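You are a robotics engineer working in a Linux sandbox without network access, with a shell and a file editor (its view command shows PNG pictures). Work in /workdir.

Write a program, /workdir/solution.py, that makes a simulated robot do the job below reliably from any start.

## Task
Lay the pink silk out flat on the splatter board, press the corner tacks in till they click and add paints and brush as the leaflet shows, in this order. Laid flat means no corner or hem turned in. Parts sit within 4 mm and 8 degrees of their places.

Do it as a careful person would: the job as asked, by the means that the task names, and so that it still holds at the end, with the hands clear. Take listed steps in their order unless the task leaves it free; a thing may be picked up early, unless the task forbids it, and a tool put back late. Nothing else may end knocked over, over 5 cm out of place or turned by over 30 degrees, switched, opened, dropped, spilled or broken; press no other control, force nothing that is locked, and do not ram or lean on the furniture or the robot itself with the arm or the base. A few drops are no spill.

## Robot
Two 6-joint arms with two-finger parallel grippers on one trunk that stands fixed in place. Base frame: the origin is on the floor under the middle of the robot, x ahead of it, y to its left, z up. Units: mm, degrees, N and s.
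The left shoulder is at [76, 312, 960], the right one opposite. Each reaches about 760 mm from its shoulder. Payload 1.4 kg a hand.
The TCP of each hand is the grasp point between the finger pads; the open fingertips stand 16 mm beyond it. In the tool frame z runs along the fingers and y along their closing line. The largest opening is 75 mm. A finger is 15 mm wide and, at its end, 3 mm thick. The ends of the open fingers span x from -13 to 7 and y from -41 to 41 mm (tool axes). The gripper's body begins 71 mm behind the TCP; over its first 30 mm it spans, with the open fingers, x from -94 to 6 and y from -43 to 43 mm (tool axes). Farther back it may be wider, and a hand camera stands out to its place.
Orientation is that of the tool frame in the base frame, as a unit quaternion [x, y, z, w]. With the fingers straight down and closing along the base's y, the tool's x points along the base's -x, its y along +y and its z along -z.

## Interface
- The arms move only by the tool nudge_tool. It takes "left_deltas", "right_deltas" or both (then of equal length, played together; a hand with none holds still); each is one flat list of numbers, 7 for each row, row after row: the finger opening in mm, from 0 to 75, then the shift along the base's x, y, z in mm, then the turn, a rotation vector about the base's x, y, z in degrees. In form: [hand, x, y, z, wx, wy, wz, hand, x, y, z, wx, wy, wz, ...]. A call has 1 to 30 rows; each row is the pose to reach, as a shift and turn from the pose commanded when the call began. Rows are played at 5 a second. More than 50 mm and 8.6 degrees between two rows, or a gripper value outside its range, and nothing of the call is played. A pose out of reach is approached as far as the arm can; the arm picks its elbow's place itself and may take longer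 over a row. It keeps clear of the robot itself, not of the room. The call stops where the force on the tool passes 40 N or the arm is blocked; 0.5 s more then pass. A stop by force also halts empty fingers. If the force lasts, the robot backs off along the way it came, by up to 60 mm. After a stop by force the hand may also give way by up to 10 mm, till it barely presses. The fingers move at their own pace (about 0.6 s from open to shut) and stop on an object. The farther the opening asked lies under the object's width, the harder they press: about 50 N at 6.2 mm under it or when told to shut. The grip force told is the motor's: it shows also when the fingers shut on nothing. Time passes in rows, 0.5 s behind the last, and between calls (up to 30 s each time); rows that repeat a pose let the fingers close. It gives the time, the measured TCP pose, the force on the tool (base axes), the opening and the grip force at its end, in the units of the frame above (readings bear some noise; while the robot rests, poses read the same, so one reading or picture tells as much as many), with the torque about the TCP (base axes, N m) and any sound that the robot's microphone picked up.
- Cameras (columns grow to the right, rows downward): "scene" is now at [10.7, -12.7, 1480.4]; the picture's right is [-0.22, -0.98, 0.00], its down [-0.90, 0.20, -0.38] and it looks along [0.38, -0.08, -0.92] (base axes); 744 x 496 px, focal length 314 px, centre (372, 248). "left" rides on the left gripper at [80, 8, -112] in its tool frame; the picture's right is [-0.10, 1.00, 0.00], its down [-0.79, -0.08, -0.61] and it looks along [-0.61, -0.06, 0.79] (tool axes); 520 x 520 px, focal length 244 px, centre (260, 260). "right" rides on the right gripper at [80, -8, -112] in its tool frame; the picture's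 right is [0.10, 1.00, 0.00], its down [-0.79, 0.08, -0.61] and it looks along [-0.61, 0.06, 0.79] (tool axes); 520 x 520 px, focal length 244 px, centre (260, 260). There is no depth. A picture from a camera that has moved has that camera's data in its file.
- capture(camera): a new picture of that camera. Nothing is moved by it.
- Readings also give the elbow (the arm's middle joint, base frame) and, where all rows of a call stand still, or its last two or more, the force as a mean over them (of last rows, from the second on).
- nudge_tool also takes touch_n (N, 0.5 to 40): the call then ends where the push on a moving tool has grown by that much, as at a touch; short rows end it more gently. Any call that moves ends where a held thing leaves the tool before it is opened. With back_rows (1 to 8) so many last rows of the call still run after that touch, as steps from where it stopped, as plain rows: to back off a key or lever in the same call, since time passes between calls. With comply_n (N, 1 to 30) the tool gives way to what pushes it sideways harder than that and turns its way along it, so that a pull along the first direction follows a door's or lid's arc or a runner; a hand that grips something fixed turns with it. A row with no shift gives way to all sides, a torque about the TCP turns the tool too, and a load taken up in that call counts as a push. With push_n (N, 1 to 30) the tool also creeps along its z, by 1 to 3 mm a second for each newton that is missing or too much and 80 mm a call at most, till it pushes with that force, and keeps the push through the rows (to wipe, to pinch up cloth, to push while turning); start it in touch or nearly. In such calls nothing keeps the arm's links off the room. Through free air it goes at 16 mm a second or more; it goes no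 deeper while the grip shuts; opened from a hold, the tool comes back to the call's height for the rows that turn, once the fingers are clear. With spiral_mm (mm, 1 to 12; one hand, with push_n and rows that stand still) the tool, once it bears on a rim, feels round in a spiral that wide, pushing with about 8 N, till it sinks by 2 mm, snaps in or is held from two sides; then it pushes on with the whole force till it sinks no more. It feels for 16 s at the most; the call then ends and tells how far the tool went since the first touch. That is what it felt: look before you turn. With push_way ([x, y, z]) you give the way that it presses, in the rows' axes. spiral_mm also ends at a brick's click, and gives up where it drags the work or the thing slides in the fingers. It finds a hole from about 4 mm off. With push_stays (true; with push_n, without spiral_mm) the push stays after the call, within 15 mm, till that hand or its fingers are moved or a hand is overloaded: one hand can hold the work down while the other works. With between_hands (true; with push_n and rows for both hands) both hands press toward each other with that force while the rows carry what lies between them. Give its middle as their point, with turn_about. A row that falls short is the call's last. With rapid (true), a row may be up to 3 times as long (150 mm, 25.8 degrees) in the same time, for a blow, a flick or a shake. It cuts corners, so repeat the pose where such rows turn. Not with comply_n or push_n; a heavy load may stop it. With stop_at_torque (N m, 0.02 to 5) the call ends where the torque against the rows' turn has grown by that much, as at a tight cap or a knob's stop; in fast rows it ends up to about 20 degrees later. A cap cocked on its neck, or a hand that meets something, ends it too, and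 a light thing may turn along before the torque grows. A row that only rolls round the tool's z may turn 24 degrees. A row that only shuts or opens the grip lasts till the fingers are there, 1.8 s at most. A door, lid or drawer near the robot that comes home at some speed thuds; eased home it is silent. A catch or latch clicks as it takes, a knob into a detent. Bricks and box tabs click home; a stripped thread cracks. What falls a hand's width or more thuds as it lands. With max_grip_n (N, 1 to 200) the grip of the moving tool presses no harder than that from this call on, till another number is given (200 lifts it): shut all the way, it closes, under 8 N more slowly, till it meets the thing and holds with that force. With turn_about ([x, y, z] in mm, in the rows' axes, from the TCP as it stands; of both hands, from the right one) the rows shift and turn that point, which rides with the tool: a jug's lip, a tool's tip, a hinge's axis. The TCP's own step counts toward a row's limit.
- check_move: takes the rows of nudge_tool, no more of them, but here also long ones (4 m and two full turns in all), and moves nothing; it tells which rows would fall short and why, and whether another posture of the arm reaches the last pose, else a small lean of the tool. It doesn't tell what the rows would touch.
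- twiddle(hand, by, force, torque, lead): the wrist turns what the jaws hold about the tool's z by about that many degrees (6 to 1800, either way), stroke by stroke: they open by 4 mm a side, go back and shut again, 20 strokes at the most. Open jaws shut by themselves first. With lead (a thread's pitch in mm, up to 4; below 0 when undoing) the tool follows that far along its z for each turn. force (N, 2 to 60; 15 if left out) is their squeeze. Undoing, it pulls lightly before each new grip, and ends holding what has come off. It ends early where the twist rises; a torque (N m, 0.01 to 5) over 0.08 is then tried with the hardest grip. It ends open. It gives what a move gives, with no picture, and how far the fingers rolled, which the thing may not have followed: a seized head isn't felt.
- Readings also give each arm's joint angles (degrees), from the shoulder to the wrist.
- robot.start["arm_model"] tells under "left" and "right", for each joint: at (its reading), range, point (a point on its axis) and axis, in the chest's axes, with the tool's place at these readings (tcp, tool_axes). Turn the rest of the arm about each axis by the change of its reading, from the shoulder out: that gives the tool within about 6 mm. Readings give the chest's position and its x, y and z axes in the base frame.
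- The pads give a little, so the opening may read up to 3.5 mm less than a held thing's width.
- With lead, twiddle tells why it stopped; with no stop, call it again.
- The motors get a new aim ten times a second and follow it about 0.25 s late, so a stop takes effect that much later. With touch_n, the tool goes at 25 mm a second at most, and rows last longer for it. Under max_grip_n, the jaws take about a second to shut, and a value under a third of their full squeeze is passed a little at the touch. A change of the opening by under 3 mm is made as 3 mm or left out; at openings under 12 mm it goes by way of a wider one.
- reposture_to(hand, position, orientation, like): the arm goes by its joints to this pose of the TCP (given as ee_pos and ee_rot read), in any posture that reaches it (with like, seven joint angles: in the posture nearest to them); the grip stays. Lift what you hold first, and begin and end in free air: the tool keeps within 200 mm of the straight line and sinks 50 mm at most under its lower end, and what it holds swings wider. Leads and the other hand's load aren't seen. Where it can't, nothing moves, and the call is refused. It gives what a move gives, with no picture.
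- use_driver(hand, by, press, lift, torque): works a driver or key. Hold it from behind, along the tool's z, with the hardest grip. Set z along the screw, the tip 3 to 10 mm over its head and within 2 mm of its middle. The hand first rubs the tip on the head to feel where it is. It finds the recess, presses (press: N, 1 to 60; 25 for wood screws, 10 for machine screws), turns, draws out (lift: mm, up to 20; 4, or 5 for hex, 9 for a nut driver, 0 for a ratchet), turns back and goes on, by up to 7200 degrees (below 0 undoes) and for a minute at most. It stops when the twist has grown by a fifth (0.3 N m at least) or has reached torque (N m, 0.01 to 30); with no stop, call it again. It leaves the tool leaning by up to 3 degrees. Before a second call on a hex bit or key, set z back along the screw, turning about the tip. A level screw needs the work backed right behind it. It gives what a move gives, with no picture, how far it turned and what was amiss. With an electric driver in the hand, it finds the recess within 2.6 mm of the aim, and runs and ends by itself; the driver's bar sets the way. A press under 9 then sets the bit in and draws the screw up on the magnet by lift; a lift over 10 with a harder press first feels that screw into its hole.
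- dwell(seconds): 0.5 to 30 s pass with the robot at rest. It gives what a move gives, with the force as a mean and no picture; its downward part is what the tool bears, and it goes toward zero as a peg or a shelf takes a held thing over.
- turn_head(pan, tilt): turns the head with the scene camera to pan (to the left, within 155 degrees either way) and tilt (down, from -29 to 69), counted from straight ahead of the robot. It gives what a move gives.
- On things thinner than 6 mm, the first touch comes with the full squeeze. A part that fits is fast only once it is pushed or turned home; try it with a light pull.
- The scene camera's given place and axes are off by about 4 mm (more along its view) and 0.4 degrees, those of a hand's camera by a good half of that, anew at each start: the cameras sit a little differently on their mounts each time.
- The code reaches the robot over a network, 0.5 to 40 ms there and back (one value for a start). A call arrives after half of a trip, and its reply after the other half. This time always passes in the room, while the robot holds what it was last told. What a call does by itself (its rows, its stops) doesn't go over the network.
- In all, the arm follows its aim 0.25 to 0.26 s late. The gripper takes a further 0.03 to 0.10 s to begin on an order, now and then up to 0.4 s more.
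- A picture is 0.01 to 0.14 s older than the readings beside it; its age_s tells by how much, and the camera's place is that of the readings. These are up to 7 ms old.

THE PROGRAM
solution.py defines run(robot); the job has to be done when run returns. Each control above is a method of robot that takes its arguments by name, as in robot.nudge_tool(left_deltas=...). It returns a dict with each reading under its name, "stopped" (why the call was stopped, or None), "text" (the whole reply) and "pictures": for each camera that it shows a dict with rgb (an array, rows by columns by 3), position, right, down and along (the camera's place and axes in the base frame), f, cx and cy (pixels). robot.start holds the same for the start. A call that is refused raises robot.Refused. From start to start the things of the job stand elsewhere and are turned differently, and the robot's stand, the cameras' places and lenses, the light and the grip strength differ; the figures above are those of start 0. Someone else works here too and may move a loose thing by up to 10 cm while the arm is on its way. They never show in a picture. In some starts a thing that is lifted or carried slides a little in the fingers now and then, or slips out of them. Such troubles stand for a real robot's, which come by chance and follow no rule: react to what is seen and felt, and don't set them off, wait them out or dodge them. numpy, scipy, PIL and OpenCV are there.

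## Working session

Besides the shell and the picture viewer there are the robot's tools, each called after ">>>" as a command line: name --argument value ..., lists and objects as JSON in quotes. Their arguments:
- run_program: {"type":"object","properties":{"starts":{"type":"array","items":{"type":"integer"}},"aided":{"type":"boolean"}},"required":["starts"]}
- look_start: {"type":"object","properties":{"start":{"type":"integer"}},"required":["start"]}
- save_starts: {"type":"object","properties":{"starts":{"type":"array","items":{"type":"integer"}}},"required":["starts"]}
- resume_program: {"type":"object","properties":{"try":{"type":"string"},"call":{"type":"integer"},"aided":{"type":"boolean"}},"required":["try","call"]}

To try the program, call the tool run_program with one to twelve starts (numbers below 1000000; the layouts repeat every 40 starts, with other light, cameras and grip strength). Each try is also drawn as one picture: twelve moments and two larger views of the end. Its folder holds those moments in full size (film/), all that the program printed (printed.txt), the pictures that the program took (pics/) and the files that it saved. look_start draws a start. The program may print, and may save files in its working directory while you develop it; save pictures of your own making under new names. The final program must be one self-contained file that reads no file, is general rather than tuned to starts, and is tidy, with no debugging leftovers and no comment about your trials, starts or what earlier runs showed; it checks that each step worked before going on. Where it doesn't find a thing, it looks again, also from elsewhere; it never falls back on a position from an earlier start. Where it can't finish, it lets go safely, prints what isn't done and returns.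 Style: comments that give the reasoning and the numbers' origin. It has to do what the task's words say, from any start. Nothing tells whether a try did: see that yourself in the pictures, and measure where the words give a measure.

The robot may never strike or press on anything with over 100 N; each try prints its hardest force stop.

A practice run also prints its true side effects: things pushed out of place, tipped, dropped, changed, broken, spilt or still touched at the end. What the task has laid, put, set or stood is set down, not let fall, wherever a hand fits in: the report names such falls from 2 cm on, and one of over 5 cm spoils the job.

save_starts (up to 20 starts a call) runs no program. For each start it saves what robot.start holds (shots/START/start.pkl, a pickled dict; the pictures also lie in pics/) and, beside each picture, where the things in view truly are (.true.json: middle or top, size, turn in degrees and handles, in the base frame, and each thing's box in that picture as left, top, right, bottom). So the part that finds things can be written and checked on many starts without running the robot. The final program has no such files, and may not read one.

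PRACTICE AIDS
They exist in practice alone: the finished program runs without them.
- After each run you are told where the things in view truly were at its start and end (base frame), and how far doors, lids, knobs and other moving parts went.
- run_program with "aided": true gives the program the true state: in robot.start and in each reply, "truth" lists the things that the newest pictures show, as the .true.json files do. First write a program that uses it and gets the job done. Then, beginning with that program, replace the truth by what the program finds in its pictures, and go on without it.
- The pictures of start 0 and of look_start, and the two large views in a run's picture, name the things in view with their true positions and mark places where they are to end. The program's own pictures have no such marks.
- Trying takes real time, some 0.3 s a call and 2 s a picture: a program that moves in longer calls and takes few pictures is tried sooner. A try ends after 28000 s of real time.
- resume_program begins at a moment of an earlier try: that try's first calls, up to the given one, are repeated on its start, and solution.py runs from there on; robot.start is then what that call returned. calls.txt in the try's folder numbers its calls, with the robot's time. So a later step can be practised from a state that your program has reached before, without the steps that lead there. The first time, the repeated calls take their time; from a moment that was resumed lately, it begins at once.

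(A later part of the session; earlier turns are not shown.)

```bash
cd /workdir; cat dev/src/40_arm.py dev/src/50_room.py
```

```text
# ---------------------------------------------------------------- the arms

# The hand cameras' nominal mounts (place and rotation vector in the tool frame).
CAMERA_MOUNT = {"left": (vec(80, 8, -112), vec(-28.46, -31.36, 91.77)),
                "right": (vec(80, -8, -112), vec(-30.58, -27.73, 81.12))}
FINGERTIP, WIDE_OPEN, LINK_RADIUS = 16.0, 75.0, 48.0

# The motors' readings are off by joint zeros, sag under weight, play in the
# gears and the seat of the arm and of the hand. These are fitted to pictures
# of the board; below are their usual values and how far they stray.
ZERO, SAG, PLAY, SEAT, SEAT_TURN, HAND, HAND_TURN = (
    slice(0, 6), slice(6, 12), slice(12, 18), slice(18, 21), slice(21, 24), slice(24, 27), slice(27, 30))
ERROR_USUAL = np.r_[np.zeros(6), 0, 0.8, 0.7, 0.3, -0.3, 0, -0.14, -0.07, -0.08, -0.04, -0.05, -0.05,
                    np.zeros(3), 0, -0.8, 0, np.zeros(6)]
ERROR_SPREAD = np.r_[0.7, 1, 1.5, 3, 1, 2, 0.01, 0.5, 0.5, 0.3, 0.3, 0.01, [0.04] * 6,
                     17, 8, 10, 0.4, 0.5, 0.01, [0.7] * 3, [0.25] * 3]
# What that model leaves unexplained at any one pose: 0.5 mm and 0.1 degrees, with some to spare.
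POSE_NOISE = np.diag([0.7] * 3 + [0.12] * 3) ** 2
# A joint comes to rest this far short of its command (degrees), by friction.
FRICTION = vec(0.22, 0.6, 0.55, 0.35, 0.3, 0.4)
# N m for each degree that a joint's command leads its reading, measured by pressing on the board.
STIFFNESS = vec(1.4, 1.4, 1.4, 0.22, 0.22, 0.22)
# The robot keeps its hands out of this box round its own plate (base frame, probed with check_move).
GUARDED = Solid((0, 0, 828), (180, 444, 42))


def hand_hulls(opening):
    """Corner points (tool frame) of the hand's convex parts: two fingers, slide and wrist."""
    hulls = []
    for side in (-1, 1):
        y = opening / 2
        hulls.append(np.vstack([grid((-4, 7), (side * y, side * (y + 3.5)), [FINGERTIP]),
                                grid((-42, 7), (side * y, side * (y + 13)), [-30]),
                                grid((-88, 7), (side * y, side * (y + 26)), (-66, -82))]))
    return hulls + [grid((-94, 7), (-50, 50), (-68, -104)), grid((-80, -10), (-36, 36), (-100, -200))]


def hand_balls(opening):
    """The hand as balls, rows of centre (tool frame) and radius: fingers, slide, motor, camera strut, camera."""
    balls = []
    for z in (14.3, 9, 3, -5, -15, -28, -42, -58):
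        back, thick = (np.interp(z, (-66, -30, FINGERTIP), sizes) for sizes in ((-88, -42, -9), (20, 12, 3.5)))
        for x in np.linspace(back + thick / 2, 7 - thick / 2, 3 if z > -20 else 4):
            balls += [(x, side * (opening + thick) / 2, z, 0.55 * thick) for side in (-1, 1)]
    return np.vstack([balls, grid((-78, -44, -10), (-30, 0, 30), [-87], [22]), (-44, 0, -125, 38),
                      (15, 0, -134, 14), (48, 0, -127, 14), (86, -8, -120, 19), (86, 8, -120, 19)])


def away(R):
    """The way in which open fingers leave a part without brushing it.

    That is as near to straight up as may be, but fingers that point at the robot back out from under its plate.
    """
    wish, across = UP + np.maximum(-R[..., :1, 2], 0) * (1.2, 0, 0), R[..., :, 1]
    return unit(wish - across * (across * wish).sum(-1, keepdims=True))


def find_fingertip(view, near):
    """The pixel of a dark fingertip's very end, which points up in the picture; None on a dark ground."""
    u, v = np.round(near).astype(int)
    patch = cv2.resize(view.rgb[v - 16:v + 24, u - 22:u + 22].mean(2).astype(np.float32), None, fx=4, fy=4)
    dark, light = np.percentile(patch, (4, 60))
    pieces = blobs(patch < (dark + light) / 2, 400)
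    if light - dark < 50 or len(pieces) != 1 or pieces[0][0].any():
        return None
    points = pixels_of(pieces[0])
    top = points[:, 1].min()
    end = points[points[:, 1] < top + 20, 0]
    return vec(u - 22.375 + end.mean() / 4, v - 16.5 + top / 4) if np.ptp(end) < 50 else None


class Link:
    """The robot, with its newest readings."""

    def __init__(self, robot):
        self.robot = robot
        self.reply = robot.start
        self.clicks = 0

    def call(self, name, **arguments):
        try:
            self.reply = getattr(self.robot, name)(**arguments)
        except self.robot.Refused as refusal:
            raise Trouble(f"{name} was refused: {refusal}") from refusal
        self.clicks += any(sound in self.reply["text"].partition("heard")[2] for sound in ("snap", "click"))
        return self.reply

    def picture(self, camera):
        return self.robot.capture(camera=camera)["pictures"][camera]

    def play(self, paths):
        """Run paths {arm: joint rows} of equal length together. True if nothing cut them short."""
        commands = np.array([arm.commands(path) for arm, path in paths.items()])
        # nudge_tool takes rows of up to 50 mm and 8.6 degrees; longer ones are split.
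        p, R = forward(commands)
        turned = norm(rotvec((R[:, 1:] @ inverse(R[:, :-1])).reshape(-1, 3, 3))).reshape(len(paths), -1)
        splits = np.maximum(norm(np.diff(p, axis=1)) / 48, turned / 8.2).max(0).astype(int) + 1
        rows = np.concatenate([np.linspace(commands[:, k], commands[:, k + 1], count + 1)[1:]
                               for k, count in enumerate(splits)])
        for batch in np.array_split(rows, (len(rows) + 29) // 30):
            orders = {arm.name + "_deltas": arm.deltas(batch[:, k]) for k, arm in enumerate(paths)}
            reply = self.call("nudge_tool", **orders)
            whole = not reply["stopped"] and "out of reach" not in reply["text"]
            for arm, command in zip(paths, batch[-1]):
                arm.command, arm.pushed = command, arm.push
                arm.take_note(whole)
            if not whole:
                return False
        return True


class Arm:
    """One arm, steered by where its hand truly is in the board's frame."""

    def __init__(self, link, name):
        self.link, self.name, self.side = link, name, 1 if name == "left" else -1
        self.base, self.axes = ARM_BASE[name], np.eye(3)
        self.errors, self.covariance = ERROR_USUAL.copy(), np.diag(ERROR_SPREAD ** 2)
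        self.sightings, self.calibrated = [], False
        self.mounts, self.mount_known = [], False
        self.mount, self.mount_axes = CAMERA_MOUNT[name][0], turn(CAMERA_MOUNT[name][1])
        self.opening = WIDE_OPEN
        self.q = self.read_joints()
        self.command = self.q.copy()
        self.way = np.zeros(6)      # which way each joint was last driven, -1 to 1
        self.slack = np.zeros(6)    # on which side of its play each joint rests
        self.droop = np.zeros(6)    # command minus reading that is not friction
        self.friction = FRICTION.copy()
        self.local = np.zeros(3)    # what the last picture added to the model, good near there
        self.push = np.zeros(3)     # the force that the hand is to put on its work by the end of the next move
        self.pushed = np.zeros(3)
        self.touching = False
        self.held = None            # the part in the fingers, in the tool frame
        self.gain = None

    def read_joints(self):
        """The joint readings, whose rounding is made good by the finer reading of the TCP's place."""
        reply = self.link.reply
        swing, shoulder, _, elbow, pitch, yaw, roll = reply[self.name + "_joint angles"]
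        q = vec(-self.side * swing, shoulder, elbow, pitch, self.side * (yaw - 90), self.side * roll)
        miss = reply[self.name + "_ee_pos"] - ARM_BASE[self.name] - forward(q)[0]
        return q + np.degrees(np.linalg.pinv(levers(q).T) @ miss / 1000)

    @property
    def width(self):
        return self.link.reply[self.name + "_gripper_width"]

    @property
    def force(self):
        return vec(*self.link.reply[self.name + "_ft_force"])

    def model(self, q, slack, e):
        p, R = forward(q + e[..., ZERO] + e[..., SAG] * gravity_load(q) + e[..., PLAY] * slack)
        seat = self.axes @ turn(e[..., SEAT_TURN])
        return (self.base + e[..., SEAT] + apply(seat, p + apply(R, e[..., HAND])),
                seat @ R @ turn(e[..., HAND_TURN]))

    def pose(self, q=None):
        """True TCP pose, now or at other joint readings."""
        p, R = self.model(self.q if q is None else q, self.slack, self.errors)
        return p + self.local, R

    def balls(self, q, opening):
        """Centres (n, balls, 3) and radii of balls that cover hand and arm at n joint readings."""
        p, R = self.pose(q)
        hand, (a, b, c) = hand_balls(opening), link_angles(q)
        outward = heading(q[:, 0]) @ self.axes.T
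        chain = [p - R @ WRIST_TO_TCP]
        for lean, length, count in ((c, WRIST_LINK, 1), (b, FOREARM, 4), (a, UPPER_ARM / 4, 1)):
            for _ in range(count):
                chain.append(chain[-1] - length / count * (sin(lean)[:, None] * outward + cos(lean)[:, None] * UP))
        return (np.concatenate([p[:, None] + hand[:, :3] @ inverse(R), np.stack(chain, 1)], 1),
                np.r_[hand[:, 3], [LINK_RADIUS] * len(chain)])

    def distance(self, points):
        """From these points to hand and arm as they are now, taken 30 % stouter, about as the robot's guard does."""
        (centres,), radii = self.balls(self.q[None], self.width)
        return (cdist(points.reshape(-1, 3), centres) - 1.3 * radii).min(1).reshape(points.shape[:-1])

    def guard_gap(self, q, opening):
        """At n joint commands: mm left till the robot stops the hand. It takes the camera and its strut for a line."""
        (p, R), hand = forward(q), hand_balls(opening)
        hand[-4:, 3] = 0
        return (GUARDED.distance(ARM_BASE[self.name] + p[:, None] + hand[:, :3] @ inverse(R)) - hand[:, 3]).min(1)

    def joints(self, p, R):
        """Joint readings at which the TCP truly has these poses."""
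        e = self.errors
        unseat = inverse(self.axes @ turn(e[SEAT_TURN]))
        R = unseat @ R @ inverse(turn(e[HAND_TURN]))
        q = backward(apply(unseat, p - self.local - self.base - e[SEAT]) - R @ e[HAND], R) - e[ZERO]
        q = q - e[SAG] * gravity_load(q - e[SAG] * gravity_load(q)) - e[PLAY] * self.slack
        # A joint that turns back has to cross its play first.
        return q - e[PLAY] * (np.clip(self.slack + (q - self.q) / 0.1, -1, 1) - self.slack)

    # ---- seeing

    def camera(self, q, slack, e):
        p, R = self.model(q, slack, e)
        return p + R @ self.mount, R @ self.mount_axes

    def camera_slopes(self, q, slack):
        """Camera poses at n readings, and their change with each error of the model (n, 6, errors)."""
        nudged = self.errors + np.vstack([0 * self.errors, np.eye(len(self.errors)) * 0.01])
        p, R = self.camera(q[:, None], slack[:, None], nudged)
        turned = rotvec((R[:, 1:] @ inverse(R[:, :1])).reshape(-1, 3, 3)).reshape(len(q), -1, 3)
        return p[:, 0], R[:, 0], inverse(np.concatenate([p[:, 1:] - p[:, :1], turned], -1)) * 100

    def refit(self):
        """Fit the arm's errors to all sightings of the board so far."""
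        q, slack, seen_p, seen_R, A, b = (np.array(column) for column in zip(*self.sightings))
        prior = np.diag(ERROR_SPREAD ** -2.0)
        for sweep in range(3):
            p, R, slopes = self.camera_slopes(q, slack)
            miss = b - apply(A, np.hstack([p - seen_p, rotvec(R @ inverse(seen_R))]))
            # After the first sweep, a sighting that disagrees with the rest loses its say.
            weight = 1 / np.sqrt(1 + (norm(miss) / 5) ** 2 * (sweep > 0))
            J = (A @ slopes * weight[:, None, None]).reshape(-1, len(prior))
            self.covariance = np.linalg.inv(J.T @ J + prior)
            pull = J.T @ (miss * weight[:, None]).ravel() - prior @ (self.errors - ERROR_USUAL)
            self.errors = self.errors + self.covariance @ pull

    def fit_mount(self, picture):
        """Find the camera's seat on the hand from where it sees the open fingertips."""
        view = View(picture, CAMERA_MOUNT[self.name][0], self.mount_axes)
        ends = grid([6.3], (-self.width / 2 - 1.8, self.width / 2 + 1.8), [FINGERTIP])
        found = [find_fingertip(view, uv) for uv in view.project(ends)]
        if all(uv is not None for uv in found):
            across = [np.eye(3) - np.outer(d, d) for d in view.rays(np.array(found))]
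            mount = np.linalg.solve(sum(across), sum(M @ end for M, end in zip(across, ends)))
            # Something dark behind a finger lengthens it, so two pictures have to agree on a likely place.
            if norm(mount - self.mount) < 16 and any(norm(mount - other) < 1 for other in self.mounts):
                self.mount, self.mount_known = mount, True
            self.mounts.append(mount)

    def look(self, covers):
        """A picture with its true pose. The board, where it shows, corrects the arm's model."""
        picture = self.link.picture(self.name)
        if self.width > 70 and not self.mount_known:
            self.fit_mount(picture)
        (p,), (R,), (slopes,) = self.camera_slopes(self.q[None], self.slack[None])
        view = View(picture, p, R)
        tcp, axes = self.model(self.q, self.slack, self.errors)
        for hull in hand_hulls(self.width):
            view.hide(tcp + hull @ axes.T, 2 if self.mount_known else 8)
        bare = view.free.copy()
        for hull in covers:
            view.hide(hull, 2)
        # A hand that bears on something is bent by it; such a picture says little about the free arm.
        noise = POSE_NOISE * (9 if self.touching else 1)
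        if self.calibrated:
            fit = track_board(view, slopes @ self.covariance @ slopes.T + noise)
        else:
            # The first pictures are each fitted for themselves, so that one bad fit can be outvoted.
            fit = seek_board(view, slopes * ERROR_SPREAD ** 2 @ slopes.T + noise)
        if fit is None:
            view.p, view.R = p + self.local, R
        else:
            A, b, _ = fit
            soften = np.linalg.inv(np.linalg.cholesky(np.eye(6) + A @ noise @ A.T))
            self.sightings.append((self.q, self.slack, view.p, view.R, soften @ A, soften @ b))
            self.refit()
            seen = view.p - view.R @ self.mount_axes.T @ self.mount
            self.local = seen - self.model(self.q, self.slack, self.errors)[0]
        view.balance(self.gain)
        view.free, self.gain = bare, view.gain
        return view

    # ---- moving

    def commands(self, path):
        """The present command and one for each row. Each joint is led by its friction and its share of the push.

        A command that simply lay deeper would also push sideways, as the arm is much stiffer along itself.
        """
        last, rows = self.q, [self.command]
        for q, push in zip(path, np.linspace(self.pushed, self.push, len(path) + 1)[1:]):
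            self.way, last = np.clip(self.way + (q - last) / 0.05, -1, 1), q
            rows.append(q + self.droop + self.friction * self.way + levers(q) @ push / STIFFNESS)
        return rows

< truncated lines 282-393 >
...ns):
    """Hand poses, spun about the part's axis, that put the held part in this place."""
    R = frame_about(place.axis) @ rot("z", spins) @ frame_about(held.axis).T
    return place.foot - R @ held.foot, R


def nearest_hold(held, place, R):
    """Of those poses, the one that is turned least from R."""
    axis = R @ held.axis
    R = turn(unit(np.cross(axis, place.axis)) * angle_between(axis, place.axis)) @ R
    return place.foot - R @ held.foot, R


class Room:
    """What stands where, and how the arms get about among it."""

    def __init__(self, arms):
        self.arms = arms
        middle, axes = sum(arm.base for arm in arms) / 2, arms[0].axes
        # The plate that both arms stand on, as the head's and the hands' cameras show it.
        self.plate = Solid(middle + axes @ (-60, 0, -130), (160, 428, 40), axes)
        self.fixtures = [Solid((0, 0, TABLE - 500), (2000, 2000, 500)),
                         Solid((0, (STRIP_END - BOARD_HALF) / 2, -50), (BOARD_HALF, (STRIP_END + BOARD_HALF) / 2, 50))]
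        self.holder = Solid(HOLDER - HOLDER_HALF * UP, [HOLDER_HALF] * 3)
        self.block, self.rest, self.loose, self.placed = [], [], [], []
        self.bare = self.to_leaflet = None
        self.tried = []

    def chart(self, views):
        """Find the bare table, the leaflet and the tack block."""
        likeness, seen = WORK_AREA.layers(views, "table")
        on_table = WORK_AREA.points[..., 2] == TABLE
        bare = (blur((likeness * seen).max(0), 1) > 0.5) & on_table
        self.bare = WORK_AREA.depth(bare)
        # Behind the board, whatever hides a patch of table wider than two pots counts as the leaflet.
        hidden = grow(shrink(~bare & (WORK_AREA.points[..., 0] > BOARD_HALF + 15), 13), 14)
        leaflet = np.any(blobs(hidden, 1500) + [~on_table & bare], 0)
        self.to_leaflet = cv2.distanceTransform(np.uint8(~leaflet), cv2.DIST_L2, 5).clip(0, 200) * WORK_AREA.step
        wood = shrink((WORK_AREA.votes(views, "wood", 18) > 0.4) & on_table, 2)
        for patch in blobs(wood, 400)[:1]:
            corners = WORK_AREA.place(cv2.boxPoints(cv2.minAreaRect(np.float32(pixels_of(grow(patch, 2))))))
            sides = np.diff(corners[:3, :2], axis=0)
            self.block = [Solid((*corners.mean(0)[:2], TABLE), (*norm(sides) / 2, 18), rot("z", bearing(sides[0])))]

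    def note_rest(self, brush):
        """A brush that lies well off the table is on its rest, whose notches hold it 33 and 117 mm from its end."""
        if not self.rest and brush.centre[2] > ground(brush.centre) + 10:
            axes = rot("z", bearing(brush.axis))
            self.rest = [Solid((*(brush.foot + along * brush.axis)[:2], TABLE), half, axes)
                         for along, half in ((33, (6, 15, 15)), (117, (6, 15, 15)), (75, (50, 16, 4)))]

    def is_wedged(self, part):
        """Whether a tack sticks in the block's wood. In its holes, 28 mm off the middle each way, it stands loose."""
        return any(abs(abs((part.foot - block.centre) @ block.axes)[:2] - 28).max() > 6
                   for block in self.block if part.axis[2] > 0.95 and block.distance(vec(*part.foot[:2], TABLE)) < -8)

    def nearer(self, part):
        return min(self.arms, key=lambda arm: norm(arm.base - part.centre))

    def other(self, arm):
        return self.arms[arm is self.arms[0]]

    def mask(self, view, own=None):
        """Tell the view what the robot itself hides, and what else may stand before a part."""
        uv = np.dstack(np.indices(view.free.shape)[::-1])
        hidden = np.any([(self.plate.distance(view.on_level(uv, level)) < 6) & (view.p[2] > level)
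                         for level in self.plate.centre[2] + self.plate.half[2] * vec(-1, 0, 1)], 0)
        rays = np.float32(view.rays(uv))
        for arm in self.arms:
            if arm is not own:
                (centres,), radii = arm.balls(arm.q[None], arm.width)
                for offset, radius in zip(np.float32(centres - view.p), radii + 2):
                    hidden |= rays @ offset > np.sqrt(max(offset @ offset - radius ** 2, 0))
        view.free[hidden] = 0
        view.solids = self.fixtures + [self.holder] + self.block

    def clearance(self, arm, q, opening, ignore=None, held=None, alone=False):
        """At n joint readings: mm left to the table and board, and mm left to everything else.

        With `alone`, the other arm is left out, as it will make way.
        """
        centres, radii = arm.balls(q, opening)
        if held:
            p, R = arm.pose(q)
            along = held.foot + np.outer(np.linspace(0.1, 0.9, 7) * held.shape.length, held.axis)
            centres = np.concatenate([centres, p[:, None] + along @ inverse(R)], 1)
            radii = np.r_[radii, [held.shape.radius] * len(along)]
        below = np.min([(solid.distance(centres) - radii).min(1) for solid in self.fixtures], 0)
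        pixels = np.clip(WORK_AREA.pixel(centres), 0, vec(*self.to_leaflet.shape[::-1]) - 1)
        gaps = [np.maximum(sample(self.to_leaflet, pixels), centres[..., 2] - LEAFLET_TOP)]
        middle = centres.mean((0, 1))
        extent = norm(centres - middle).max() + 100
        parts = [part.solid() for part in self.loose + self.placed if part is not ignore]
        gaps += [solid.distance(centres) for solid in [self.plate, self.holder] + self.block + self.rest + parts
                 if solid.distance(middle) < extent]
        if not alone:
            gaps.append(self.other(arm).distance(centres))
        return below, np.minimum((np.min(gaps, 0) - radii).min(1), arm.guard_gap(q, opening))

    def route(self, arm, goal, ignore=None):
        """Joint rows to the goal: straight if that is clear, else by the shortest detour that is."""
        def vias(q):
            p, R = arm.pose(q)
            drawn_in = np.r_[q[0], PARKED[arm.name][1:5], q[5]]
            shifted = arm.joints(p + np.array([(0, 0, 50), (0, 0, 120), (70, 0, 40), (-70, 0, 40)]), R[None])
            return [q, *shifted[joint_room(shifted) > 0], *(q + share * (drawn_in - q) for share in (0.25, 0.5, 1))]

        def gap(path):
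            return np.min(self.clearance(arm, path, max(arm.width, arm.opening), ignore, arm.held))

        # Moving fast, the hand strays by up to 10 mm; where an end of the way is tighter, that has to do.
        enough, best = min(18.0, gap(np.array([arm.q, goal])) - 2), (-np.inf, None)
        ways = [np.array([arm.q, a, b, goal]) for a in vias(arm.q) for b in vias(goal)]
        for way in sorted(ways, key=lambda way: norm(np.diff(way, axis=0)).sum()):
            path = np.vstack([joint_line(a, b) for a, b in zip(way, way[1:]) if norm(a - b) > 0] + [goal])
            best = max(best, (gap(path), path), key=lambda entry: entry[0])
            if best[0] >= enough:
                break
        if best[0] < min(enough, 5):
            raise Trouble(f"no clear way for the {arm.name} arm")
        return best[1]

    def costs(self, arm, p, R, opening, ignore=None, alone=True):
        """How awkward each hand pose is, with the way down to it; infinite if it can't be had."""
        q = arm.joints(p + away(R) * vec(0, HOVER / 2, HOVER)[:, None, None], R)
        room = joint_room(q).min(0)
        cost, fits = np.full(len(p), np.inf), room > -MARGIN
        if fits.any():
            q = q[:, fits]
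            gaps = np.reshape(self.clearance(arm, q.reshape(-1, 6), opening, ignore, alone=alone), (2, 3, -1)).min(1)
            left = np.vstack([room[fits], gaps]).T
            tight = ((12, 6, 30) / (np.maximum(left, 0) + (2, 2, 1))).sum(1) + 40 * np.maximum(1 - left.min(1), 0)
            twist = (q[0, :, 4] / 60) ** 2 + (q[0, :, 5] / 110) ** 2
            # With the elbow under 35 degrees, a millimetre outward swings it so far that the hand bobs up and down.
            stretch = (np.maximum(45 - q[..., 2].min(0), 0) / 3) ** 2
            cost[fits] = np.where(left.min(1) > -MARGIN, tight + twist + stretch, np.inf)
        return cost

    def handiest(self, arm, spots, R=None, opening=0, alone=True):
        """Cost and axes of the least awkward way, of these or of all, to have the fingertips at the spots."""
        if R is None:
            R = tool(*grid(np.arange(-90, 91, 30) + bearing(spots[0] - arm.base), np.arange(5, 60, 9)).T)
        cost = sum(self.costs(arm, spot + 8 * UP - R @ TIP, R, opening, alone=alone) for spot in spots)
        # The more the fingers lean, the more they skid as they press.
        cost = cost + (angle_between(R[:, :, 2], -UP) / 20) ** 2
        return cost.min(), R[cost.argmin()]

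    def best_pose(self, arm, held, place, ignore=None, ask=False):
        """The least awkward hand pose that has the held part in this place: cost, position, axes.

        With `ask` the hand is about to go there.
        """
        p, R = holding(held, place, np.arange(0, 360, 5 if ask else 10))
        cost = self.costs(arm, p, R, held.girth + GAPE, ignore)
        if held.shape is TACK and ground(place.foot) == 0:
            # The robot's guard goes by the command, which lies far beyond the hand while it presses with 24 N.
            q = arm.joints(p, R)
            cost += np.clip(3 - arm.guard_gap(q - 24 * levers(q) @ UP / STIFFNESS, held.girth), 0, 40) / 3
        # The robot's guard is known only to within 5 mm, so it has the last word.
        while ask and cost.min() < np.inf and not arm.allowed(p[cost.argmin()], R[cost.argmin()]):
            cost[cost.argmin()] = np.inf
        return cost.min(), p[cost.argmin()], R[cost.argmin()]

    def stopovers(self, part, arm):
        """Places where this arm could set the part down on its way, to change hands or grip."""
        spots = WORK_AREA.points[::4, ::4].reshape(-1, 3)
        # With its fingers straight down, a hand reaches the table from about 200 to 490 mm off its arm's base.
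        spots = spots[abs(norm((spots - arm.base)[:, :2]) - 345) < 145]

        def roomiest(axis, count):
            place = part.resting(0 * UP, axis, TABLE)
            along = np.linspace(-0.5, 0.5, 9)
            points = spots[:, None] + np.outer(along * part.shape.length, axis)
            free = np.min([sample(self.bare, WORK_AREA.pixel(points))] +
                          [other.solid().distance(points + 20 * UP) for other in self.loose], 0) - part.shape.radius
            # Its middle needs room for the fingers, its ends only for themselves.
            free = np.where(free.min(1) > 5, (free + 60 * abs(along)).min(1), 0)
            for _ in range(count):
                if free.max() > 12:
                    spot = spots[free.argmax()]
                    free[norm(spots - spot) < 70] = 0
                    yield place.at(place.foot + (*spot[:2], 0), axis)

        if part.shape is POT:
            return list(roomiest(UP, 8))
        if part.shape is BRUSH:
            return [place for way in range(0, 360, 30) for place in roomiest(heading(way), 2)]
        # A tack stands safely in an empty hole or leans on the table. One that has fallen over may
        # only get as far up as 55 degrees, from where it tips back onto its pin.
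        holes = [part.at(hole - SEAT_DEPTH[TACK] * UP) for hole in HOLES.values()
                 if all(norm(hole - other.centre) > 45 for other in self.loose + self.placed)]
        tilt = TACK_TILTS[0] if part.axis[2] > 0.5 else 55
        return holes + [place for way in range(0, 360, 60)
                        for place in roomiest(sin(tilt) * heading(way) + cos(tilt) * UP, 3)]

    def plan(self, part, goal):
        """The least awkward way to get the part to the goal: its cost, and arm, grasp and end of its first leg."""
        def failures(arm, held):
            """What has been tried on this part in vain costs more each time, so that the next go is another."""
            return sum(2 + 6 * (angle_between(held.axis, grasp.axis) < 17) for hand, grasp, centre in self.tried
                       if hand is arm and norm(centre - part.centre) < 25)

        arms, holds, handy = zip(*[(arm, held, (cost + failures(arm, held)) / 2)
                                   for arm in self.arms for held, cost in grasps(part)])

        def rate(place, so_far, lift=0.0):
            place = place.at(place.foot + lift * UP, place.axis)
            return np.array([cost + self.best_pose(arm, held, place, part)[0] if cost < np.inf else cost
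                             for arm, held, cost in zip(arms, holds, so_far)])

        take, put = rate(part, handy), rate(goal, handy)
        if self.is_wedged(part):
            # The nearer hand is better kept free to hold the block down.
            take += [3 * REGRIP * (arm is self.nearer(part)) for arm in arms]
        options = [(take + put, goal)]
        for hand in self.arms if (take + put).min() > 3 * REGRIP else []:
            own = np.where([arm is hand for arm in arms], take, np.inf)
            for stop in self.stopovers(part, hand) if own.min() < np.inf else []:
                # Leaning fingers meet the table just before the thin brush does, which is near enough to let it go.
                first = rate(stop, own, 2.5 * (part.shape is BRUSH))
                if first.min() < np.inf:
                    # Where the goal is still out of reach from there, a further stopover may lead on.
                    options.append((first + REGRIP + min(rate(stop, put).min(), 200), stop))
        costs, place = min(options, key=lambda option: option[0].min())
        return costs.min(), arms[costs.argmin()], holds[costs.argmin()], place

    def viewpoints(self, arm, aim, distance, yaw=0, lean=10, roll=0):
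        """Joint angles from which the hand's camera sees the aim; first those about as far off and turned as wished."""
        toward = bearing(aim - arm.base)
        choices = grid(np.arange(-90, 91, 15) + toward, np.arange(-34, 76, 8), np.arange(-60, 61, 30) + roll,
                       (0, 80, 160))
        R, farther = tool(*choices.T[:3]), choices[:, 3]
        sight = apply(R, CLEAR_SIGHT)
        q = arm.joints(aim - R @ arm.mount - (distance + farther)[:, None] * sight, R)
        cost = norm(rotvec(R @ tool(toward + yaw, lean, roll).T)) + 100 / (abs(joint_room(q)) + 1) + farther / 6
        # A line of sight that grazes the robot's plate loses the near side of the table behind it.
        passing = self.plate.distance(aim - vec(110, 130, 150)[:, None, None] * sight).min(0)
        cost += 1.5 * np.maximum(70 - passing, 0)
        q = q[np.argsort(cost)]
        q = q[joint_room(q) > 2][:600]
        # Looking needs no tight spots.
        q = q[np.min(self.clearance(arm, q, WIDE_OPEN), 0) > 35] if len(q) else q
        if len(q) and self.other(arm).held:
            # The hand that is watched will go down, and its command as far again when it presses.
            centres, radii = arm.balls(q, WIDE_OPEN)
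            gaps = [self.other(arm).distance(centres + depth * UP) - radii for depth in (HOVER, 2 * HOVER)]
            q = q[np.min(gaps, (0, 2)) > 20]
        return q
```

```bash
cd /workdir; sed -n 278,352p dev/src/40_arm.py; sed -n 1,45p dev/src/50_room.py; cat dev/src/55_robot.py
```

```text
            self.way, last = np.clip(self.way + (q - last) / 0.05, -1, 1), q
            rows.append(q + self.droop + self.friction * self.way + levers(q) @ push / STIFFNESS)
        return rows

    def deltas(self, commands):
        """Joint commands as the rows that nudge_tool and check_move take."""
        p, R = forward(np.vstack([self.command, commands]))
        turns = rotvec(R @ R[0].T)
        # The robot blends the rows' rotation vectors, so these must not flip over at 180 degrees.
        for k in range(1, len(turns)):
            turns[k] = min(turns[k], turns[k] - 360 * unit(turns[k]), key=lambda w: norm(w - turns[k - 1]))
        return np.c_[[self.opening] * len(commands), p[1:] - p[0], turns[1:]].ravel().tolist()

    def take_note(self, as_ordered):
        """After a move, learn from how far each joint trails its command."""
        q = self.read_joints()
        moved, self.q = q - self.q, q
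        far = abs(moved) > 1
        self.slack = np.where(far, self.way, np.clip(self.slack + moved / 0.12, -1, 1))
        self.local = self.local * np.exp(-abs(moved).max() / 25)
        if not as_ordered:
            # A call that is cut short leaves the command about where the arm is, or as far on as it still pushes.
            self.push, self.pushed = np.zeros(3), -self.force * self.touching
            self.command = q + self.droop + levers(q) @ self.pushed / STIFFNESS
        elif not self.touching:
            trail = self.command - q - self.droop
            driven = (abs(self.way) > 0.9) & (abs(moved) > 0.1)
            surprise = np.where(driven, trail - self.friction * self.way,
                                trail - np.clip(trail, -self.friction, self.friction))
            # Weight explains up to a degree. Beyond that the command itself was not where it was thought to be.
            usual = surprise / max(abs(surprise).max(), 1)
            self.command = self.command - (surprise - usual)
            self.droop = self.droop + 0.8 * usual
            self.friction = np.clip(self.friction + 0.1 * usual * self.way * driven, FRICTION / 2, FRICTION * 2)

    def line(self, p, R=None, step=30.0, rows=0):
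        """Joint rows along a straight line to a pose: so many, or else `step` mm apart."""
        p0, R0 = self.pose()
        w = np.zeros(3) if R is None else rotvec(R @ R0.T)
        count = rows or int(max(norm(p - p0) / step, norm(w) / min(6.0, step / 2))) + 1
        t = np.arange(1, count + 1)[:, None] / count
        return self.joints(p0 + t * (p - p0), turn(t * w) @ R0)

    def allowed(self, p, R):
        """Whether the robot's own guard lets the hand come down to this pose."""
        above, goal = self.joints(np.array([p + 50 * away(R), p]), R)
        rows = self.deltas(np.vstack([np.linspace(self.command, above, 9)[1:], goal]))
        text = self.link.robot.check_move(**{self.name + "_deltas": rows})["text"]
        # The rows that fall short are listed before the reason. Only the last two matter.
        return not {"8", "9"} & set(text.split("(")[0])

    def follow(self, path):
        if joint_room(path).min() < min(0.0, joint_room(self.q)) - 3:
            raise Trouble(f"out of the {self.name} arm's reach")
        return self.link.play({self: path})

    def move(self, p, R=None, step=30.0):
        if not self.follow(self.line(p, R, step)):
            raise Trouble(f"the {self.name} arm was stopped")

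    def settle(self, p, R, within=0.7):
        """Creep up on a pose until the readings say that it is reached."""
        for _ in range(4):
            if norm(self.pose()[0] - p) < within:
                break
            self.move(p, R)

    def grip(self, opening):
        """Work the fingers while the arm keeps its command."""
        self.opening, row = opening, [float(opening)] + [0.0] * 6
        if self.link.call("nudge_tool", **{self.name + "_deltas": row})["stopped"]:
            self.take_note(False)
        self.q = self.read_joints()


# ---------------------------------------------------------------- the room

# Joint angles at which an arm waits: drawn in, high, and swung out of the head camera's way.
PARKED = {"left": vec(55, 0, 100, 75, 0, 0), "right": vec(-55, 0, 100, 75, 0, 0)}
# From this far up a hand comes down on a part; it clears the 40 mm pots, and the camera sees the whole part.
HOVER = 50.0
# The spot of the fingers' ends (tool frame) that touches first.
TIP = vec(4, 0, FINGERTIP)
# The fingers open this much wider than what they take.
GAPE = 19.0
# The leaflet stands 265 mm high on the table.
LEAFLET_TOP = 250.0
# The middle of what the hand leaves free in its camera's picture, in tool axes.
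CLEAR_SIGHT = unit(vec(-0.25, 0, 1))
# What setting a part down and taking it again costs, on the scale of Room.costs, where an easy pose has 2.
REGRIP = 6.0
# The joint limits and the balls that stand for the hand have this margin (degrees, mm), to be used as a last resort.
MARGIN = 3.0
# How far each part sinks into its seat before it bears on it. A tack then goes 1 mm more as it clicks.
SEAT_DEPTH = {TACK: 10.5, POT: 10.5, BRUSH: 29.5}


def joint_line(a, b):
    """Rows from a to b in joint space, eased at both ends and short enough for nudge_tool with friction added."""
    p, R = forward(np.linspace(a, b, 21))
    count = int(20 * max(norm(np.diff(p, axis=0)).max() / 38, norm(rotvec(R[1:] @ inverse(R[:-1]))).max() / 6.3)) + 1
    return a + np.outer(np.r_[np.arange(0.5, count), count] / count, b - a)


def grasps(part):
    """Ways to hold the part, as its poses in the tool frame, each with a cost.

    Leaning forward is cheaper than back, as the part then shows in front of the camera.
    """
    for height, spot, _, leans, cost in part.shape.holds:
        for lean in leans:
            axis = -vec(sin(lean), 0, cos(lean))
            yield part.at(spot - height * axis, axis), cost + abs(lean - 10) / 40 + (lean < 0)


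def holding(held, place, spins):
    """Hand poses, spun about the part's axis, that put the held part in this place."""
    R = frame_about(place.axis) @ rot("z", spins) @ frame_about(held.axis).T
    return place.foot - R @ held.foot, R

# --------------------------------------------------------------- the robot

# Views of the board with the joints well spread, to fit an arm's errors: aim, distance, yaw, lean, roll.
CALIBRATION = (((-20, 60), 290, 0, 5, 0), ((0, 120), 260, 25, 20, -40), ((-40, 0), 240, -30, 15, 50),
               ((20, 60), 250, 0, 40, 0), ((-60, 100), 240, -60, 25, 20), ((-60, -40), 240, 60, 25, -20))


class Robot:
    """Both arms and the head, looking and moving about the room."""

    def __init__(self, robot):
        self.link = Link(robot)
        self.left, self.right = self.arms = [Arm(self.link, name) for name in HANDS]
        self.head = self.head_gain = self.room = None

    def find_board(self):
        for arm in self.arms:
            arm.follow(joint_line(arm.q, PARKED[arm.name]))
        for pan, tilt in ((0, 58), (-20, 52), (20, 52)):
            self.link.call("turn_head", pan=pan, tilt=tilt)
            view = View(self.link.picture("scene"))
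            p, R = view.p, view.R
            origin, axes = search_board(view)
            view.p, view.R = axes.T @ (p - origin), axes.T @ R
            if track_board(view, np.diag([40, 40, 30, 0.3, 0.3, 4.0]) ** 2):
                break
        else:
            raise Trouble("the splatter board is not to be seen")
        self.head = (view.p, view.R)
        axes = rot("z", rotvec(view.R @ R.T)[2])
        for arm in self.arms:
            arm.base, arm.axes = view.p + axes @ (arm.base - p), axes
        self.room = Room(self.arms)
        self.room.chart([self.overview()])

    def calibrate(self, arm):
        for aim, distance, yaw, lean, roll in CALIBRATION:
            self.look_at(arm, vec(*aim, 0), distance, arm.side * yaw, lean, arm.side * roll)
        if len(arm.sightings) < 3:
            raise Trouble(f"the {arm.name} hand's camera does not find the board")
        arm.calibrated = True

    def overview(self):
        view = View(self.link.picture("scene"), *self.head)
        self.room.mask(view)
        view.balance(self.head_gain)
        self.head_gain = view.gain
        return view

    def look(self, arm):
        parts = self.room.loose + self.room.placed + [a.held.moved(*a.pose()) for a in self.arms if a.held]
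        view = arm.look([self.room.holder.corners()] + [part.solid().corners() for part in parts])
        self.room.mask(view, arm)
        return view

    def look_at(self, arm, aim, distance, *posture):
        """A list with the view, or an empty one if the hand can't get there."""
        arm.opening = WIDE_OPEN
        for q in self.room.viewpoints(arm, aim, distance, *posture)[:60:20]:
            with suppress(Trouble):
                self.travel(arm, q)
                return [self.look(arm)]
        return []

    def travel(self, arm, q, ignore=None):
        for _ in range(2):
            if arm.follow(self.room.route(arm, q, ignore)):
                return
        raise Trouble(f"the {arm.name} arm was stopped on its way")

    def press_on(self, arm, spot, R, opening, force):
        """Set the fingertips down on this spot and bear on it with so many newtons."""
        p, arm.opening = spot - R @ TIP, opening
        self.travel(arm, arm.joints(p + HOVER * UP, R))
        self.look(arm)  # tells the arm where exactly it is
        arm.move(p + 8 * UP, R, step=15)
        arm.settle(p + 5 * UP, R, 1.5)
        arm.touching, arm.push = True, -force * UP
        arm.move(p + UP, R, step=1.5)

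    def ease(self, arm):
        """Take the push off without moving the part."""
        p, R = arm.pose()
        # The readings sink by 0.15 mm for each newton while the hand stays where it is.
        rows, arm.push = np.tile(arm.joints(p - 0.15 * arm.push, R), (2 + int(norm(arm.push) / 4), 1)), 0 * UP
        arm.follow(rows)

    def lift(self, arm):
        """Take the hand off what it touches."""
        self.ease(arm)
        arm.move(arm.pose()[0] + 15 * UP, step=6)
        arm.touching = False
        # Drawing back a little as it rises keeps a stretched arm within its reach.
        back = heading(bearing(arm.base - arm.pose()[0])) * (arm.q[2] < 50)
        arm.move(arm.pose()[0] + 35 * UP + 12 * back)

    def withdraw(self):
        """After a mishap: open the empty hands that are down at the work and lift them off it."""
        for arm in self.arms:
            with suppress(Trouble):
                if arm.pose()[0][2] < 100 and not arm.held:
                    self.ease(arm)
                    arm.grip(min(arm.width + GAPE, WIDE_OPEN))
                    self.lift(arm)

    def park(self, arm):
        if abs(arm.q - PARKED[arm.name]).max() > 3:
            self.travel(arm, PARKED[arm.name])
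```

```bash
cd /workdir; cat dev/src/70_assembly.py dev/src/80_job.py
```

```text
# ------------------------------------------------- tacks, paints and brush

# Places that between them show the table beside the wooden strip, and others for the rest of the work area.
SURVEY = ((-130, 290), (-120, 450), (30, 450), (180, 370), (40, 300))
WIDER_SURVEY = ((-100, 140), (80, 120), (80, -90), (-80, -90))
# Newtons on a tack, step by step, so that it gets no more than it needs. Push fits take up to about 25,
# and the joints' friction swallows up to 10 more.
PRESSES = (8, 12, 15, 18, 21, 24, 27, 30, 33, 36)
# Newtons on the tack block and on a tack that is wedged in it. Half of the first would tip the block.
HOLD_DOWN, PULL = 24.0, 8.0
# Twice round a circle of 1 mm radius, from its middle and back there.
STIRRING = heading(np.arange(0, 721, 45)) * np.minimum(np.hanning(17) * 3, 1)[:, None]
# If a part misses its seat twice, the pictures put it a little off. Then the aim goes round, a seat's play away.
AIMS = np.vstack([np.zeros((2, 3)), 2.5 * heading(vec(0, 120, 240, 60, 180, 300))])
# A part that has slid in the fingers may read this much off its width, as a tack's neck is thinner than its head.
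SLID = 7.0
# So many goes at one seat are enough to try both hands and several grasps.
ROUNDS = 8
# Within each step of the leaflet, the far seats come first, so that no hand has to reach over what is done.
GOALS = ([Part(TACK, "teal", HOLES[k] - SEAT_DEPTH[TACK] * UP) for k in ((1, -1), (-1, -1), (1, 1), (-1, 1))] +
         [Part(POT, colour, well - SEAT_DEPTH[POT] * UP) for colour, well in reversed(WELLS.items())] +
         [Part(BRUSH, "white", HOLDER - SEAT_DEPTH[BRUSH] * UP)])


def without_ring(goal, view):
    """A pot's ring has its colour and might pass for its outline."""
    view = copy(view)
    view.free = view.free.copy()
    if goal.shape is POT:
        view.hide(WELLS[goal.colour] + RING * heading(np.arange(0, 360, 15)), 1)
    return view


def is_seated(goal, views):
    """Whether the views show the part in its seat, within the task's 4 mm and 8 degrees."""
    # From straight above, nothing of a pot shows outside its ring; with the ring in sight, the fit has to be better.
    for least, shown in ((PLAIN, [without_ring(goal, view) for view in views]), (0.6, views)):
        seen = goal.fit(shown, 3, 4, (5, 3, 2))
        log("seated", seen)
        if seen.quality > least and norm(seen.centre - goal.centre) < 4 and angle_between(seen.axis, UP) < 8:
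            return True
    return False


class Assembly:
    """Finding the small parts and putting them in their seats."""

    def __init__(self, robot):
        self.robot, self.room = robot, robot.room
        self.surveys = 0
        self.taken = None  # the part that was last picked up, as it lay, and the axes of the hand that took it

    def survey(self):
        """Look over the table and note all loose parts. Later surveys look from other sides, and on the board too."""
        robot, room = self.robot, self.room
        twist = (0, 30, -30)[self.surveys % 3]
        for arm in robot.arms:
            robot.park(arm)
        views = [robot.overview()]
        for aim in WIDER_SURVEY if self.surveys else ():
            views += robot.look_at(robot.right, vec(*aim, 0), 280, twist, 10, twist)
        robot.park(robot.right)
        for aim in SURVEY:
            views += robot.look_at(robot.left, vec(*aim, TABLE), 260, twist, 5, twist)
        room.chart(views)
        known = room.loose + room.placed
        for goal in room.placed + self.missing()[:1] if self.surveys else ():
            if goal not in room.placed or not is_seated(goal, views):
                views += self.check_seat(goal)
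        self.surveys += 1
        kinds = [(TACK, "teal"), (BRUSH, "white")] + [(POT, colour) for colour in WELLS]
        found = [part for shape, colour in kinds for part in self.loose_parts(views, shape, colour)]
        # What does not show at all may still be where it was, so the arms keep clear of that place.
        names = [part.name for part in found]
        room.loose = found + [copy(part) for part in known if part.name not in names and not self.is_placed(part)]
        for part in found:
            log("found", part)
            if part.shape is BRUSH:
                room.note_rest(part)

    def close_views(self, part):
        """Views from two sides, by the nearer hand."""
        robot = self.robot
        arm = self.room.nearer(part)
        robot.park(self.room.other(arm))
        return [view for side in (-40, 40) for view in robot.look_at(arm, part.centre, 230, side, 10)]

    def check_seat(self, goal):
        """Settle from close by whether a seat has its part. Gives the views."""
        views, placed = self.close_views(goal), self.room.placed
        seated = is_seated(goal, views)
        if goal in placed and views and not seated:
            placed.remove(goal)
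            self.room.loose.append(goal)
        # No picture tells whether a tack has clicked.
        elif goal not in placed and seated and goal.shape is not TACK:
            placed.append(goal)
        log("seat checked", goal.name, len(views), seated)
        return views

    def is_placed(self, part):
        # Seen from one side only, a seated tack may be put 30 mm off along the line of sight.
        return any(norm(part.centre - done.centre) < (36 if part.name == done.name else 25)
                   for done in self.room.placed)

    def loose_parts(self, views, shape, colour):
        return [part for part in find_parts(views, shape, colour) if not self.is_placed(part)] if views else []

    def examine(self, part):
        """Look at a loose part closely and bring its place up to date."""
        views = self.close_views(part)
        seen = min(self.loose_parts(views, part.shape, part.colour), default=None,
                   key=lambda other: norm(other.centre - part.centre))
        log("examined", len(views), seen, seen and seen.centre - part.centre)
        others = [other for other in self.room.loose if other is not part and other.name == part.name]
        if not seen or any(norm(seen.centre - other.centre) < 30 for other in others):
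            raise Trouble(f"the {part.name} is no longer where it was")
        if seen.shape is POT and seen.axis[2] < 0.25:
            seen = max(seen, seen.at(2 * seen.centre - seen.foot, -seen.axis), key=lambda pot: pot.seam(views))
        part.foot, part.axis = seen.foot, seen.axis

    def check_grip(self, arm, held, slack=SLID):
        # The pads give, so the opening reads about 1.5 mm under the part's width.
        if arm.width < 3 or abs(arm.width + 1.5 - held.girth) > slack:
            raise Trouble(f"the {held.name} is not properly in the fingers")

    def pick(self, arm, part, held):
        robot, room = self.robot, self.room
        robot.park(room.other(arm))
        p, R = self.pose_for(arm, held, part)
        arm.opening = held.girth + GAPE
        robot.travel(arm, arm.joints(p + HOVER * away(R), R))
        # Two looks on the way down: the part may have been moved, and the last millimetre counts.
        for height, within in ((HOVER, 3), (22, 1)):
            arm.settle(p + height * away(R), R, within)
            view = robot.look(arm)
            for other in room.loose + room.placed:
                if norm(other.centre - view.p) < norm(part.centre - view.p) - 20:
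                    view.hide(np.vstack(other.pieces), 3)
            if view.sees(np.vstack(part.pieces)).mean() < 0.2:
                continue  # a pot or the robot's plate is in the way; the grip will tell
            seen = part.fit([view], (8, 8, 1), 2 if part.shape is TACK else (0.5, 0.5, 2))
            log("before pick", seen, seen.foot - part.foot)
            if seen.quality < PLAIN - 0.1:  # so close and aslant, glints take more of the silhouette
                raise Trouble(f"the {part.name} is no longer where it was")
            # One picture tells the way to a part well, but a pixel of its width is 3 mm of its distance.
            ray = unit(seen.centre - view.p)
            farther = ray @ (seen.centre - part.centre)
            part.foot, part.axis = seen.foot + ray * (np.clip(farther, -2, 2) - farther), seen.axis
            p, R = nearest_hold(held, part, R)
        arm.move(p, R, step=8)
        arm.settle(p, R, 1)
        wedged = room.is_wedged(part) and self.hold_block(room.other(arm), part)
        arm.grip(0)
        log("gripped", arm.width, arm.pose()[0] - p, part)
        self.check_grip(arm, held, 4.0)
        room.loose.remove(part)
        arm.held, self.taken = part.seen_from(*arm.pose()), (part, R)
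        if wedged:
            self.work_loose(arm)
        else:
            # Straight up until a pin is out of its hole, or the brush out of its notches.
            arm.move(p + 16 * UP, R, step=6)
        arm.move(p + HOVER * away(R), R, step=15)
        self.check_grip(arm, arm.held)

    def hold_block(self, arm, part):
        """The light block would come up with a tack that sticks in it. True if this hand now holds it down."""
        (block,) = self.room.block
        spots = block.centre + grid(*[np.linspace(-0.75, 0.75, 7)] * 2, [1]) * block.half @ block.axes.T
        # Held between the tack and its own middle, the block does not tip.
        for spot in sorted(spots, key=lambda spot: norm(spot - (block.centre + part.foot) / 2)):
            cost, R = self.room.handiest(arm, [spot], alone=False)
            if cost < 5 * REGRIP:
                log("hold block", spot, cost, angle_between(R[:, 2], -UP), (part.foot - block.centre) @ block.axes)
                self.robot.press_on(arm, spot, R, 0, HOLD_DOWN)
                return True
        return False

    def work_loose(self, arm):
        """Stir the held tack under a pull till the block lets it go, and take the other hand off that."""
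        robot, (p, R), rise = self.robot, arm.pose(), 0.0
        arm.touching = True
        # The head creeps in the fingers as the pin does in the wood, so after 18 mm it is gripped anew.
        for radius in np.minimum(np.linspace(2.5, 6, 45), 3.5):
            arm.push = PULL * UP
            arm.follow(arm.joints(p + rise * UP + radius * STIRRING, R))
            rise = arm.pose()[0][2] - p[2]
            log("rise", rise, arm.force, arm.held.moved(*arm.pose()))
            if rise > 18:
                break
        robot.ease(arm)
        # Once the pin is out, the soft arm springs up by 25 mm or more.
        if rise < 25:
            self.release(arm)
        robot.lift(self.room.other(arm))
        robot.park(self.room.other(arm))
        arm.touching = False
        if not arm.held:
            raise Trouble("the tack sticks in its block")

    def pose_for(self, arm, held, place):
        cost, p, R = self.room.best_pose(arm, held, place, ignore=place, ask=True)
        if cost == np.inf:
            raise Trouble(f"the {arm.name} hand has no room to handle the {held.name}")
        return p, R

    def sight_held(self, arm, goal, watcher):
        """Measure how the part sits in the fingers. Its own hand's camera can't tell depth; the watcher's can."""
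        self.check_grip(arm, arm.held)
        views = [without_ring(goal, self.robot.look(hand)) for hand in (arm, watcher) if hand]
        seen = arm.held.moved(*arm.pose()).fit_in_hand(views)
        log("held", seen, arm.width, len(views))
        if seen.quality > PLAIN:
            arm.held = seen.seen_from(*arm.pose())

    def set_down(self, arm, p, R):
        """Go down to this pose and 4 mm on, so that the part surely bears. False if it is held up on the way."""
        arm.touching, arm.push = True, 0 * UP
        arm.follow(arm.line(p - 4 * UP, R, step=3))
        log("set down", arm.pose()[0] - p, arm.force, arm.held.moved(*arm.pose()))
        return arm.pose()[0][2] - p[2] < 5

    def lower(self, arm, goal, depth):
        """Let the part down into a seat of this depth. False if it is held up on the way."""
        p, R = nearest_hold(arm.held, goal, arm.pose()[1])
        if not depth:
            return self.set_down(arm, p, R)
        for height in (7, 3):
            arm.move(p + (depth + height) * UP, R, step=3)
        arm.settle(vec(*p[:2], arm.pose()[0][2] - 0.5), R, 1.5)
        arm.touching = True
        # The arm gives about 1 mm to the newton, so stages of 8 mm press on a rim only lightly.
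        for height in np.linspace(depth, 0, int(depth / 8) + 2)[1:]:
            arm.push = -2 * UP
            arm.follow(arm.line(p + height * UP, R, step=3))  # a stop at the touch is no mishap
            for radius in (2, 3.5, 0):
                lag = arm.pose()[0][2] - p[2] - height
                if lag < 3:
                    break
                if not radius:
                    return False
                # Friction can hold it on the seat's bevel; stirring lets it slide in.
                log("stir", height, lag, arm.held.moved(*arm.pose()))
                arm.push = -4 * UP
                arm.follow(arm.joints(p + (height + lag - 3) * UP + radius * STIRRING, R))
                arm.follow(arm.line(p + height * UP, R, step=3))
        log("down", arm.pose()[0] - p, arm.force, arm.held.moved(*arm.pose()))
        return True

    def place(self, arm, goal):
        """Carry the held part to a seat or stopover and set it down, still holding it. Gives the hand that watches."""
        robot, room = self.robot, self.room
        mouth = HOLDER[2] if norm((goal.foot - HOLDER)[:2]) < 5 else ground(goal.foot)
        depth = max(mouth - goal.foot[2], 0)
        above = goal.at(goal.foot + depth * UP, goal.axis)
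        p, R = nearest_hold(arm.held, above, self.pose_for(arm, arm.held, goal)[1])
        robot.travel(arm, arm.joints(p + (HOVER - depth) * UP, R))
        self.check_grip(arm, arm.held)
        watcher = room.other(arm)
        if not robot.look_at(watcher, above.foot + 25 * UP, 240, 0, 45):
            watcher = None
        self.sight_held(arm, goal, watcher)
        for aim in AIMS:
            p, R = nearest_hold(arm.held, above, R)
            arm.move(p + 12 * UP, R, step=10)
            arm.touching = False
            self.sight_held(arm, goal, watcher)
            p, R = nearest_hold(arm.held, above, R)
            arm.move(p + aim + 5 * UP, R, step=4)
            arm.settle(p + aim + 2 * UP, R)
            if self.lower(arm, goal.at(goal.foot + aim, goal.axis), depth):
                self.check_grip(arm, arm.held)
                return watcher
            arm.push = 0 * UP
        arm.move(p + 12 * UP, R, step=10)
        raise Trouble(f"the {goal.name} does not go into its seat")

    def press_home(self, arm, clicks):
        """Press the held tack, harder and harder, until more than so many clicks have been heard."""
        (x, y, _), R = arm.pose()
        for force in PRESSES:
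            arm.push = -force * UP
            whole = arm.follow(np.tile(arm.joints(vec(x, y, arm.pose()[0][2] - 1), R), (3, 1)))
            if arm.link.clicks > clicks or not whole:
                break
        log("pressed", force, arm.force, arm.link.clicks > clicks, arm.held.moved(*arm.pose()))

    def release(self, arm):
        self.robot.ease(arm)
        p, R = arm.pose()
        arm.grip(arm.held.girth + GAPE)
        # The fingers slip off a standing brush sideways, and off anything else upward.
        out = -R[:, 2] if arm.held.shape is BRUSH else away(R)
        arm.held = None
        arm.move(p + 25 * out, R, step=10)
        arm.touching = False
        arm.move(p + HOVER * out, R)

    def bring(self, goal):
        """One go at getting such a part into its seat, by way of stopovers if need be."""
        robot, room = self.robot, self.room
        parts = [part for part in room.loose if part.name == goal.name]
        if not parts:
            raise Trouble(f"no loose {goal.name} is to be seen")
        # One that lies on the seat has to be used, or it would be in the way.
        parts = [part for part in parts if norm(part.centre - goal.centre) < 45] or parts
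        parts = [part for part in parts if not part.stuck] or parts
        part = parts[0] if len(parts) == 1 else min(parts, key=lambda one: room.plan(one, goal)[0] - 10 * one.quality)
        for _ in range(4):
            self.examine(part)
            if part.stuck:
                # It is left alone: it would come free with a jerk, far harder than the 100 N that are allowed.
                raise Trouble(f"the {part.name} is stuck in the table")
            cost, arm, held, place = room.plan(part, goal)
            log("plan", cost, arm.name, atan2(-held.axis[0], -held.axis[2]), place.centre, place.axis)
            if cost == np.inf:
                break
            room.tried.append((arm, held, part.centre))
            self.pick(arm, part, held)
            clicks = robot.link.clicks
            watcher = self.place(arm, place)
            if place is goal and goal.shape is TACK:
                self.press_home(arm, clicks)
            self.release(arm)
            part = place.at(place.foot, place.axis)
            room.loose.append(part)
            if place is goal:
                home = goal.shape is not TACK or robot.link.clicks > clicks
                if not home or not is_seated(goal, [robot.look(hand) for hand in (arm, watcher) if hand]):
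                    raise Trouble(f"the {goal.name} is not home in its seat")
                room.loose.remove(part)
                return
        raise Trouble(f"no hand can take the {goal.name} to its place")

    def recover(self):
        """Put back what a hand still holds where it was taken, and get the hands clear."""
        robot = self.robot
        for arm in robot.arms:
            if arm.held and arm.width > 3:
                p, R = nearest_hold(arm.held, *self.taken)
                if norm(arm.pose()[0] - p) > HOVER + 5:
                    robot.lift(arm)
                    robot.park(self.room.other(arm))
                    robot.travel(arm, arm.joints(p + HOVER * away(R), R))
                arm.move(p + 16 * UP, R, step=15)
                self.set_down(arm, p, R)
                self.release(arm)
            arm.held = None
        robot.withdraw()

    def missing(self):
        return [goal for goal in GOALS if goal not in self.room.placed]

    def assemble(self, laying):
        """Seat the parts in turn. A last survey has to show that they and the silk are all still in place."""
        rounds, last = [], Trouble("a part does not stay in its seat")
        while rounds.count(len(self.missing())) < ROUNDS:
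            rounds.append(len(self.missing()))
            try:
                self.recover()
                self.survey()
                laying.keep()
                if not self.missing():
                    return
                for goal in self.missing():
                    self.bring(goal)
                    self.room.placed.append(goal)
            except Trouble as trouble:
                log("TROUBLE", trouble)
                last = trouble
        self.recover()
        raise last


# ------------------------------------------------------------------ the job

def run(robot):
    robot, assembly = Robot(robot), None
    try:
        robot.find_board()
        for arm in robot.arms:
            robot.calibrate(arm)
            robot.park(arm)
        laying = Laying(robot)
        laying.lay()
        assembly = Assembly(robot)
        log("snap", assembly)
        assembly.assemble(laying)
        print("The splatter board is set up.")
    except Trouble as trouble:
        undone = [goal.name for goal in assembly.missing()] if assembly else ["silk", "tacks", "paints", "brush"]
        print(f"Stopped, as {trouble}. Not done: {', '.join(undone) or 'the last check'}.")
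    for arm in robot.arms if robot.room else ():
        with suppress(Trouble):
            robot.park(arm)
```

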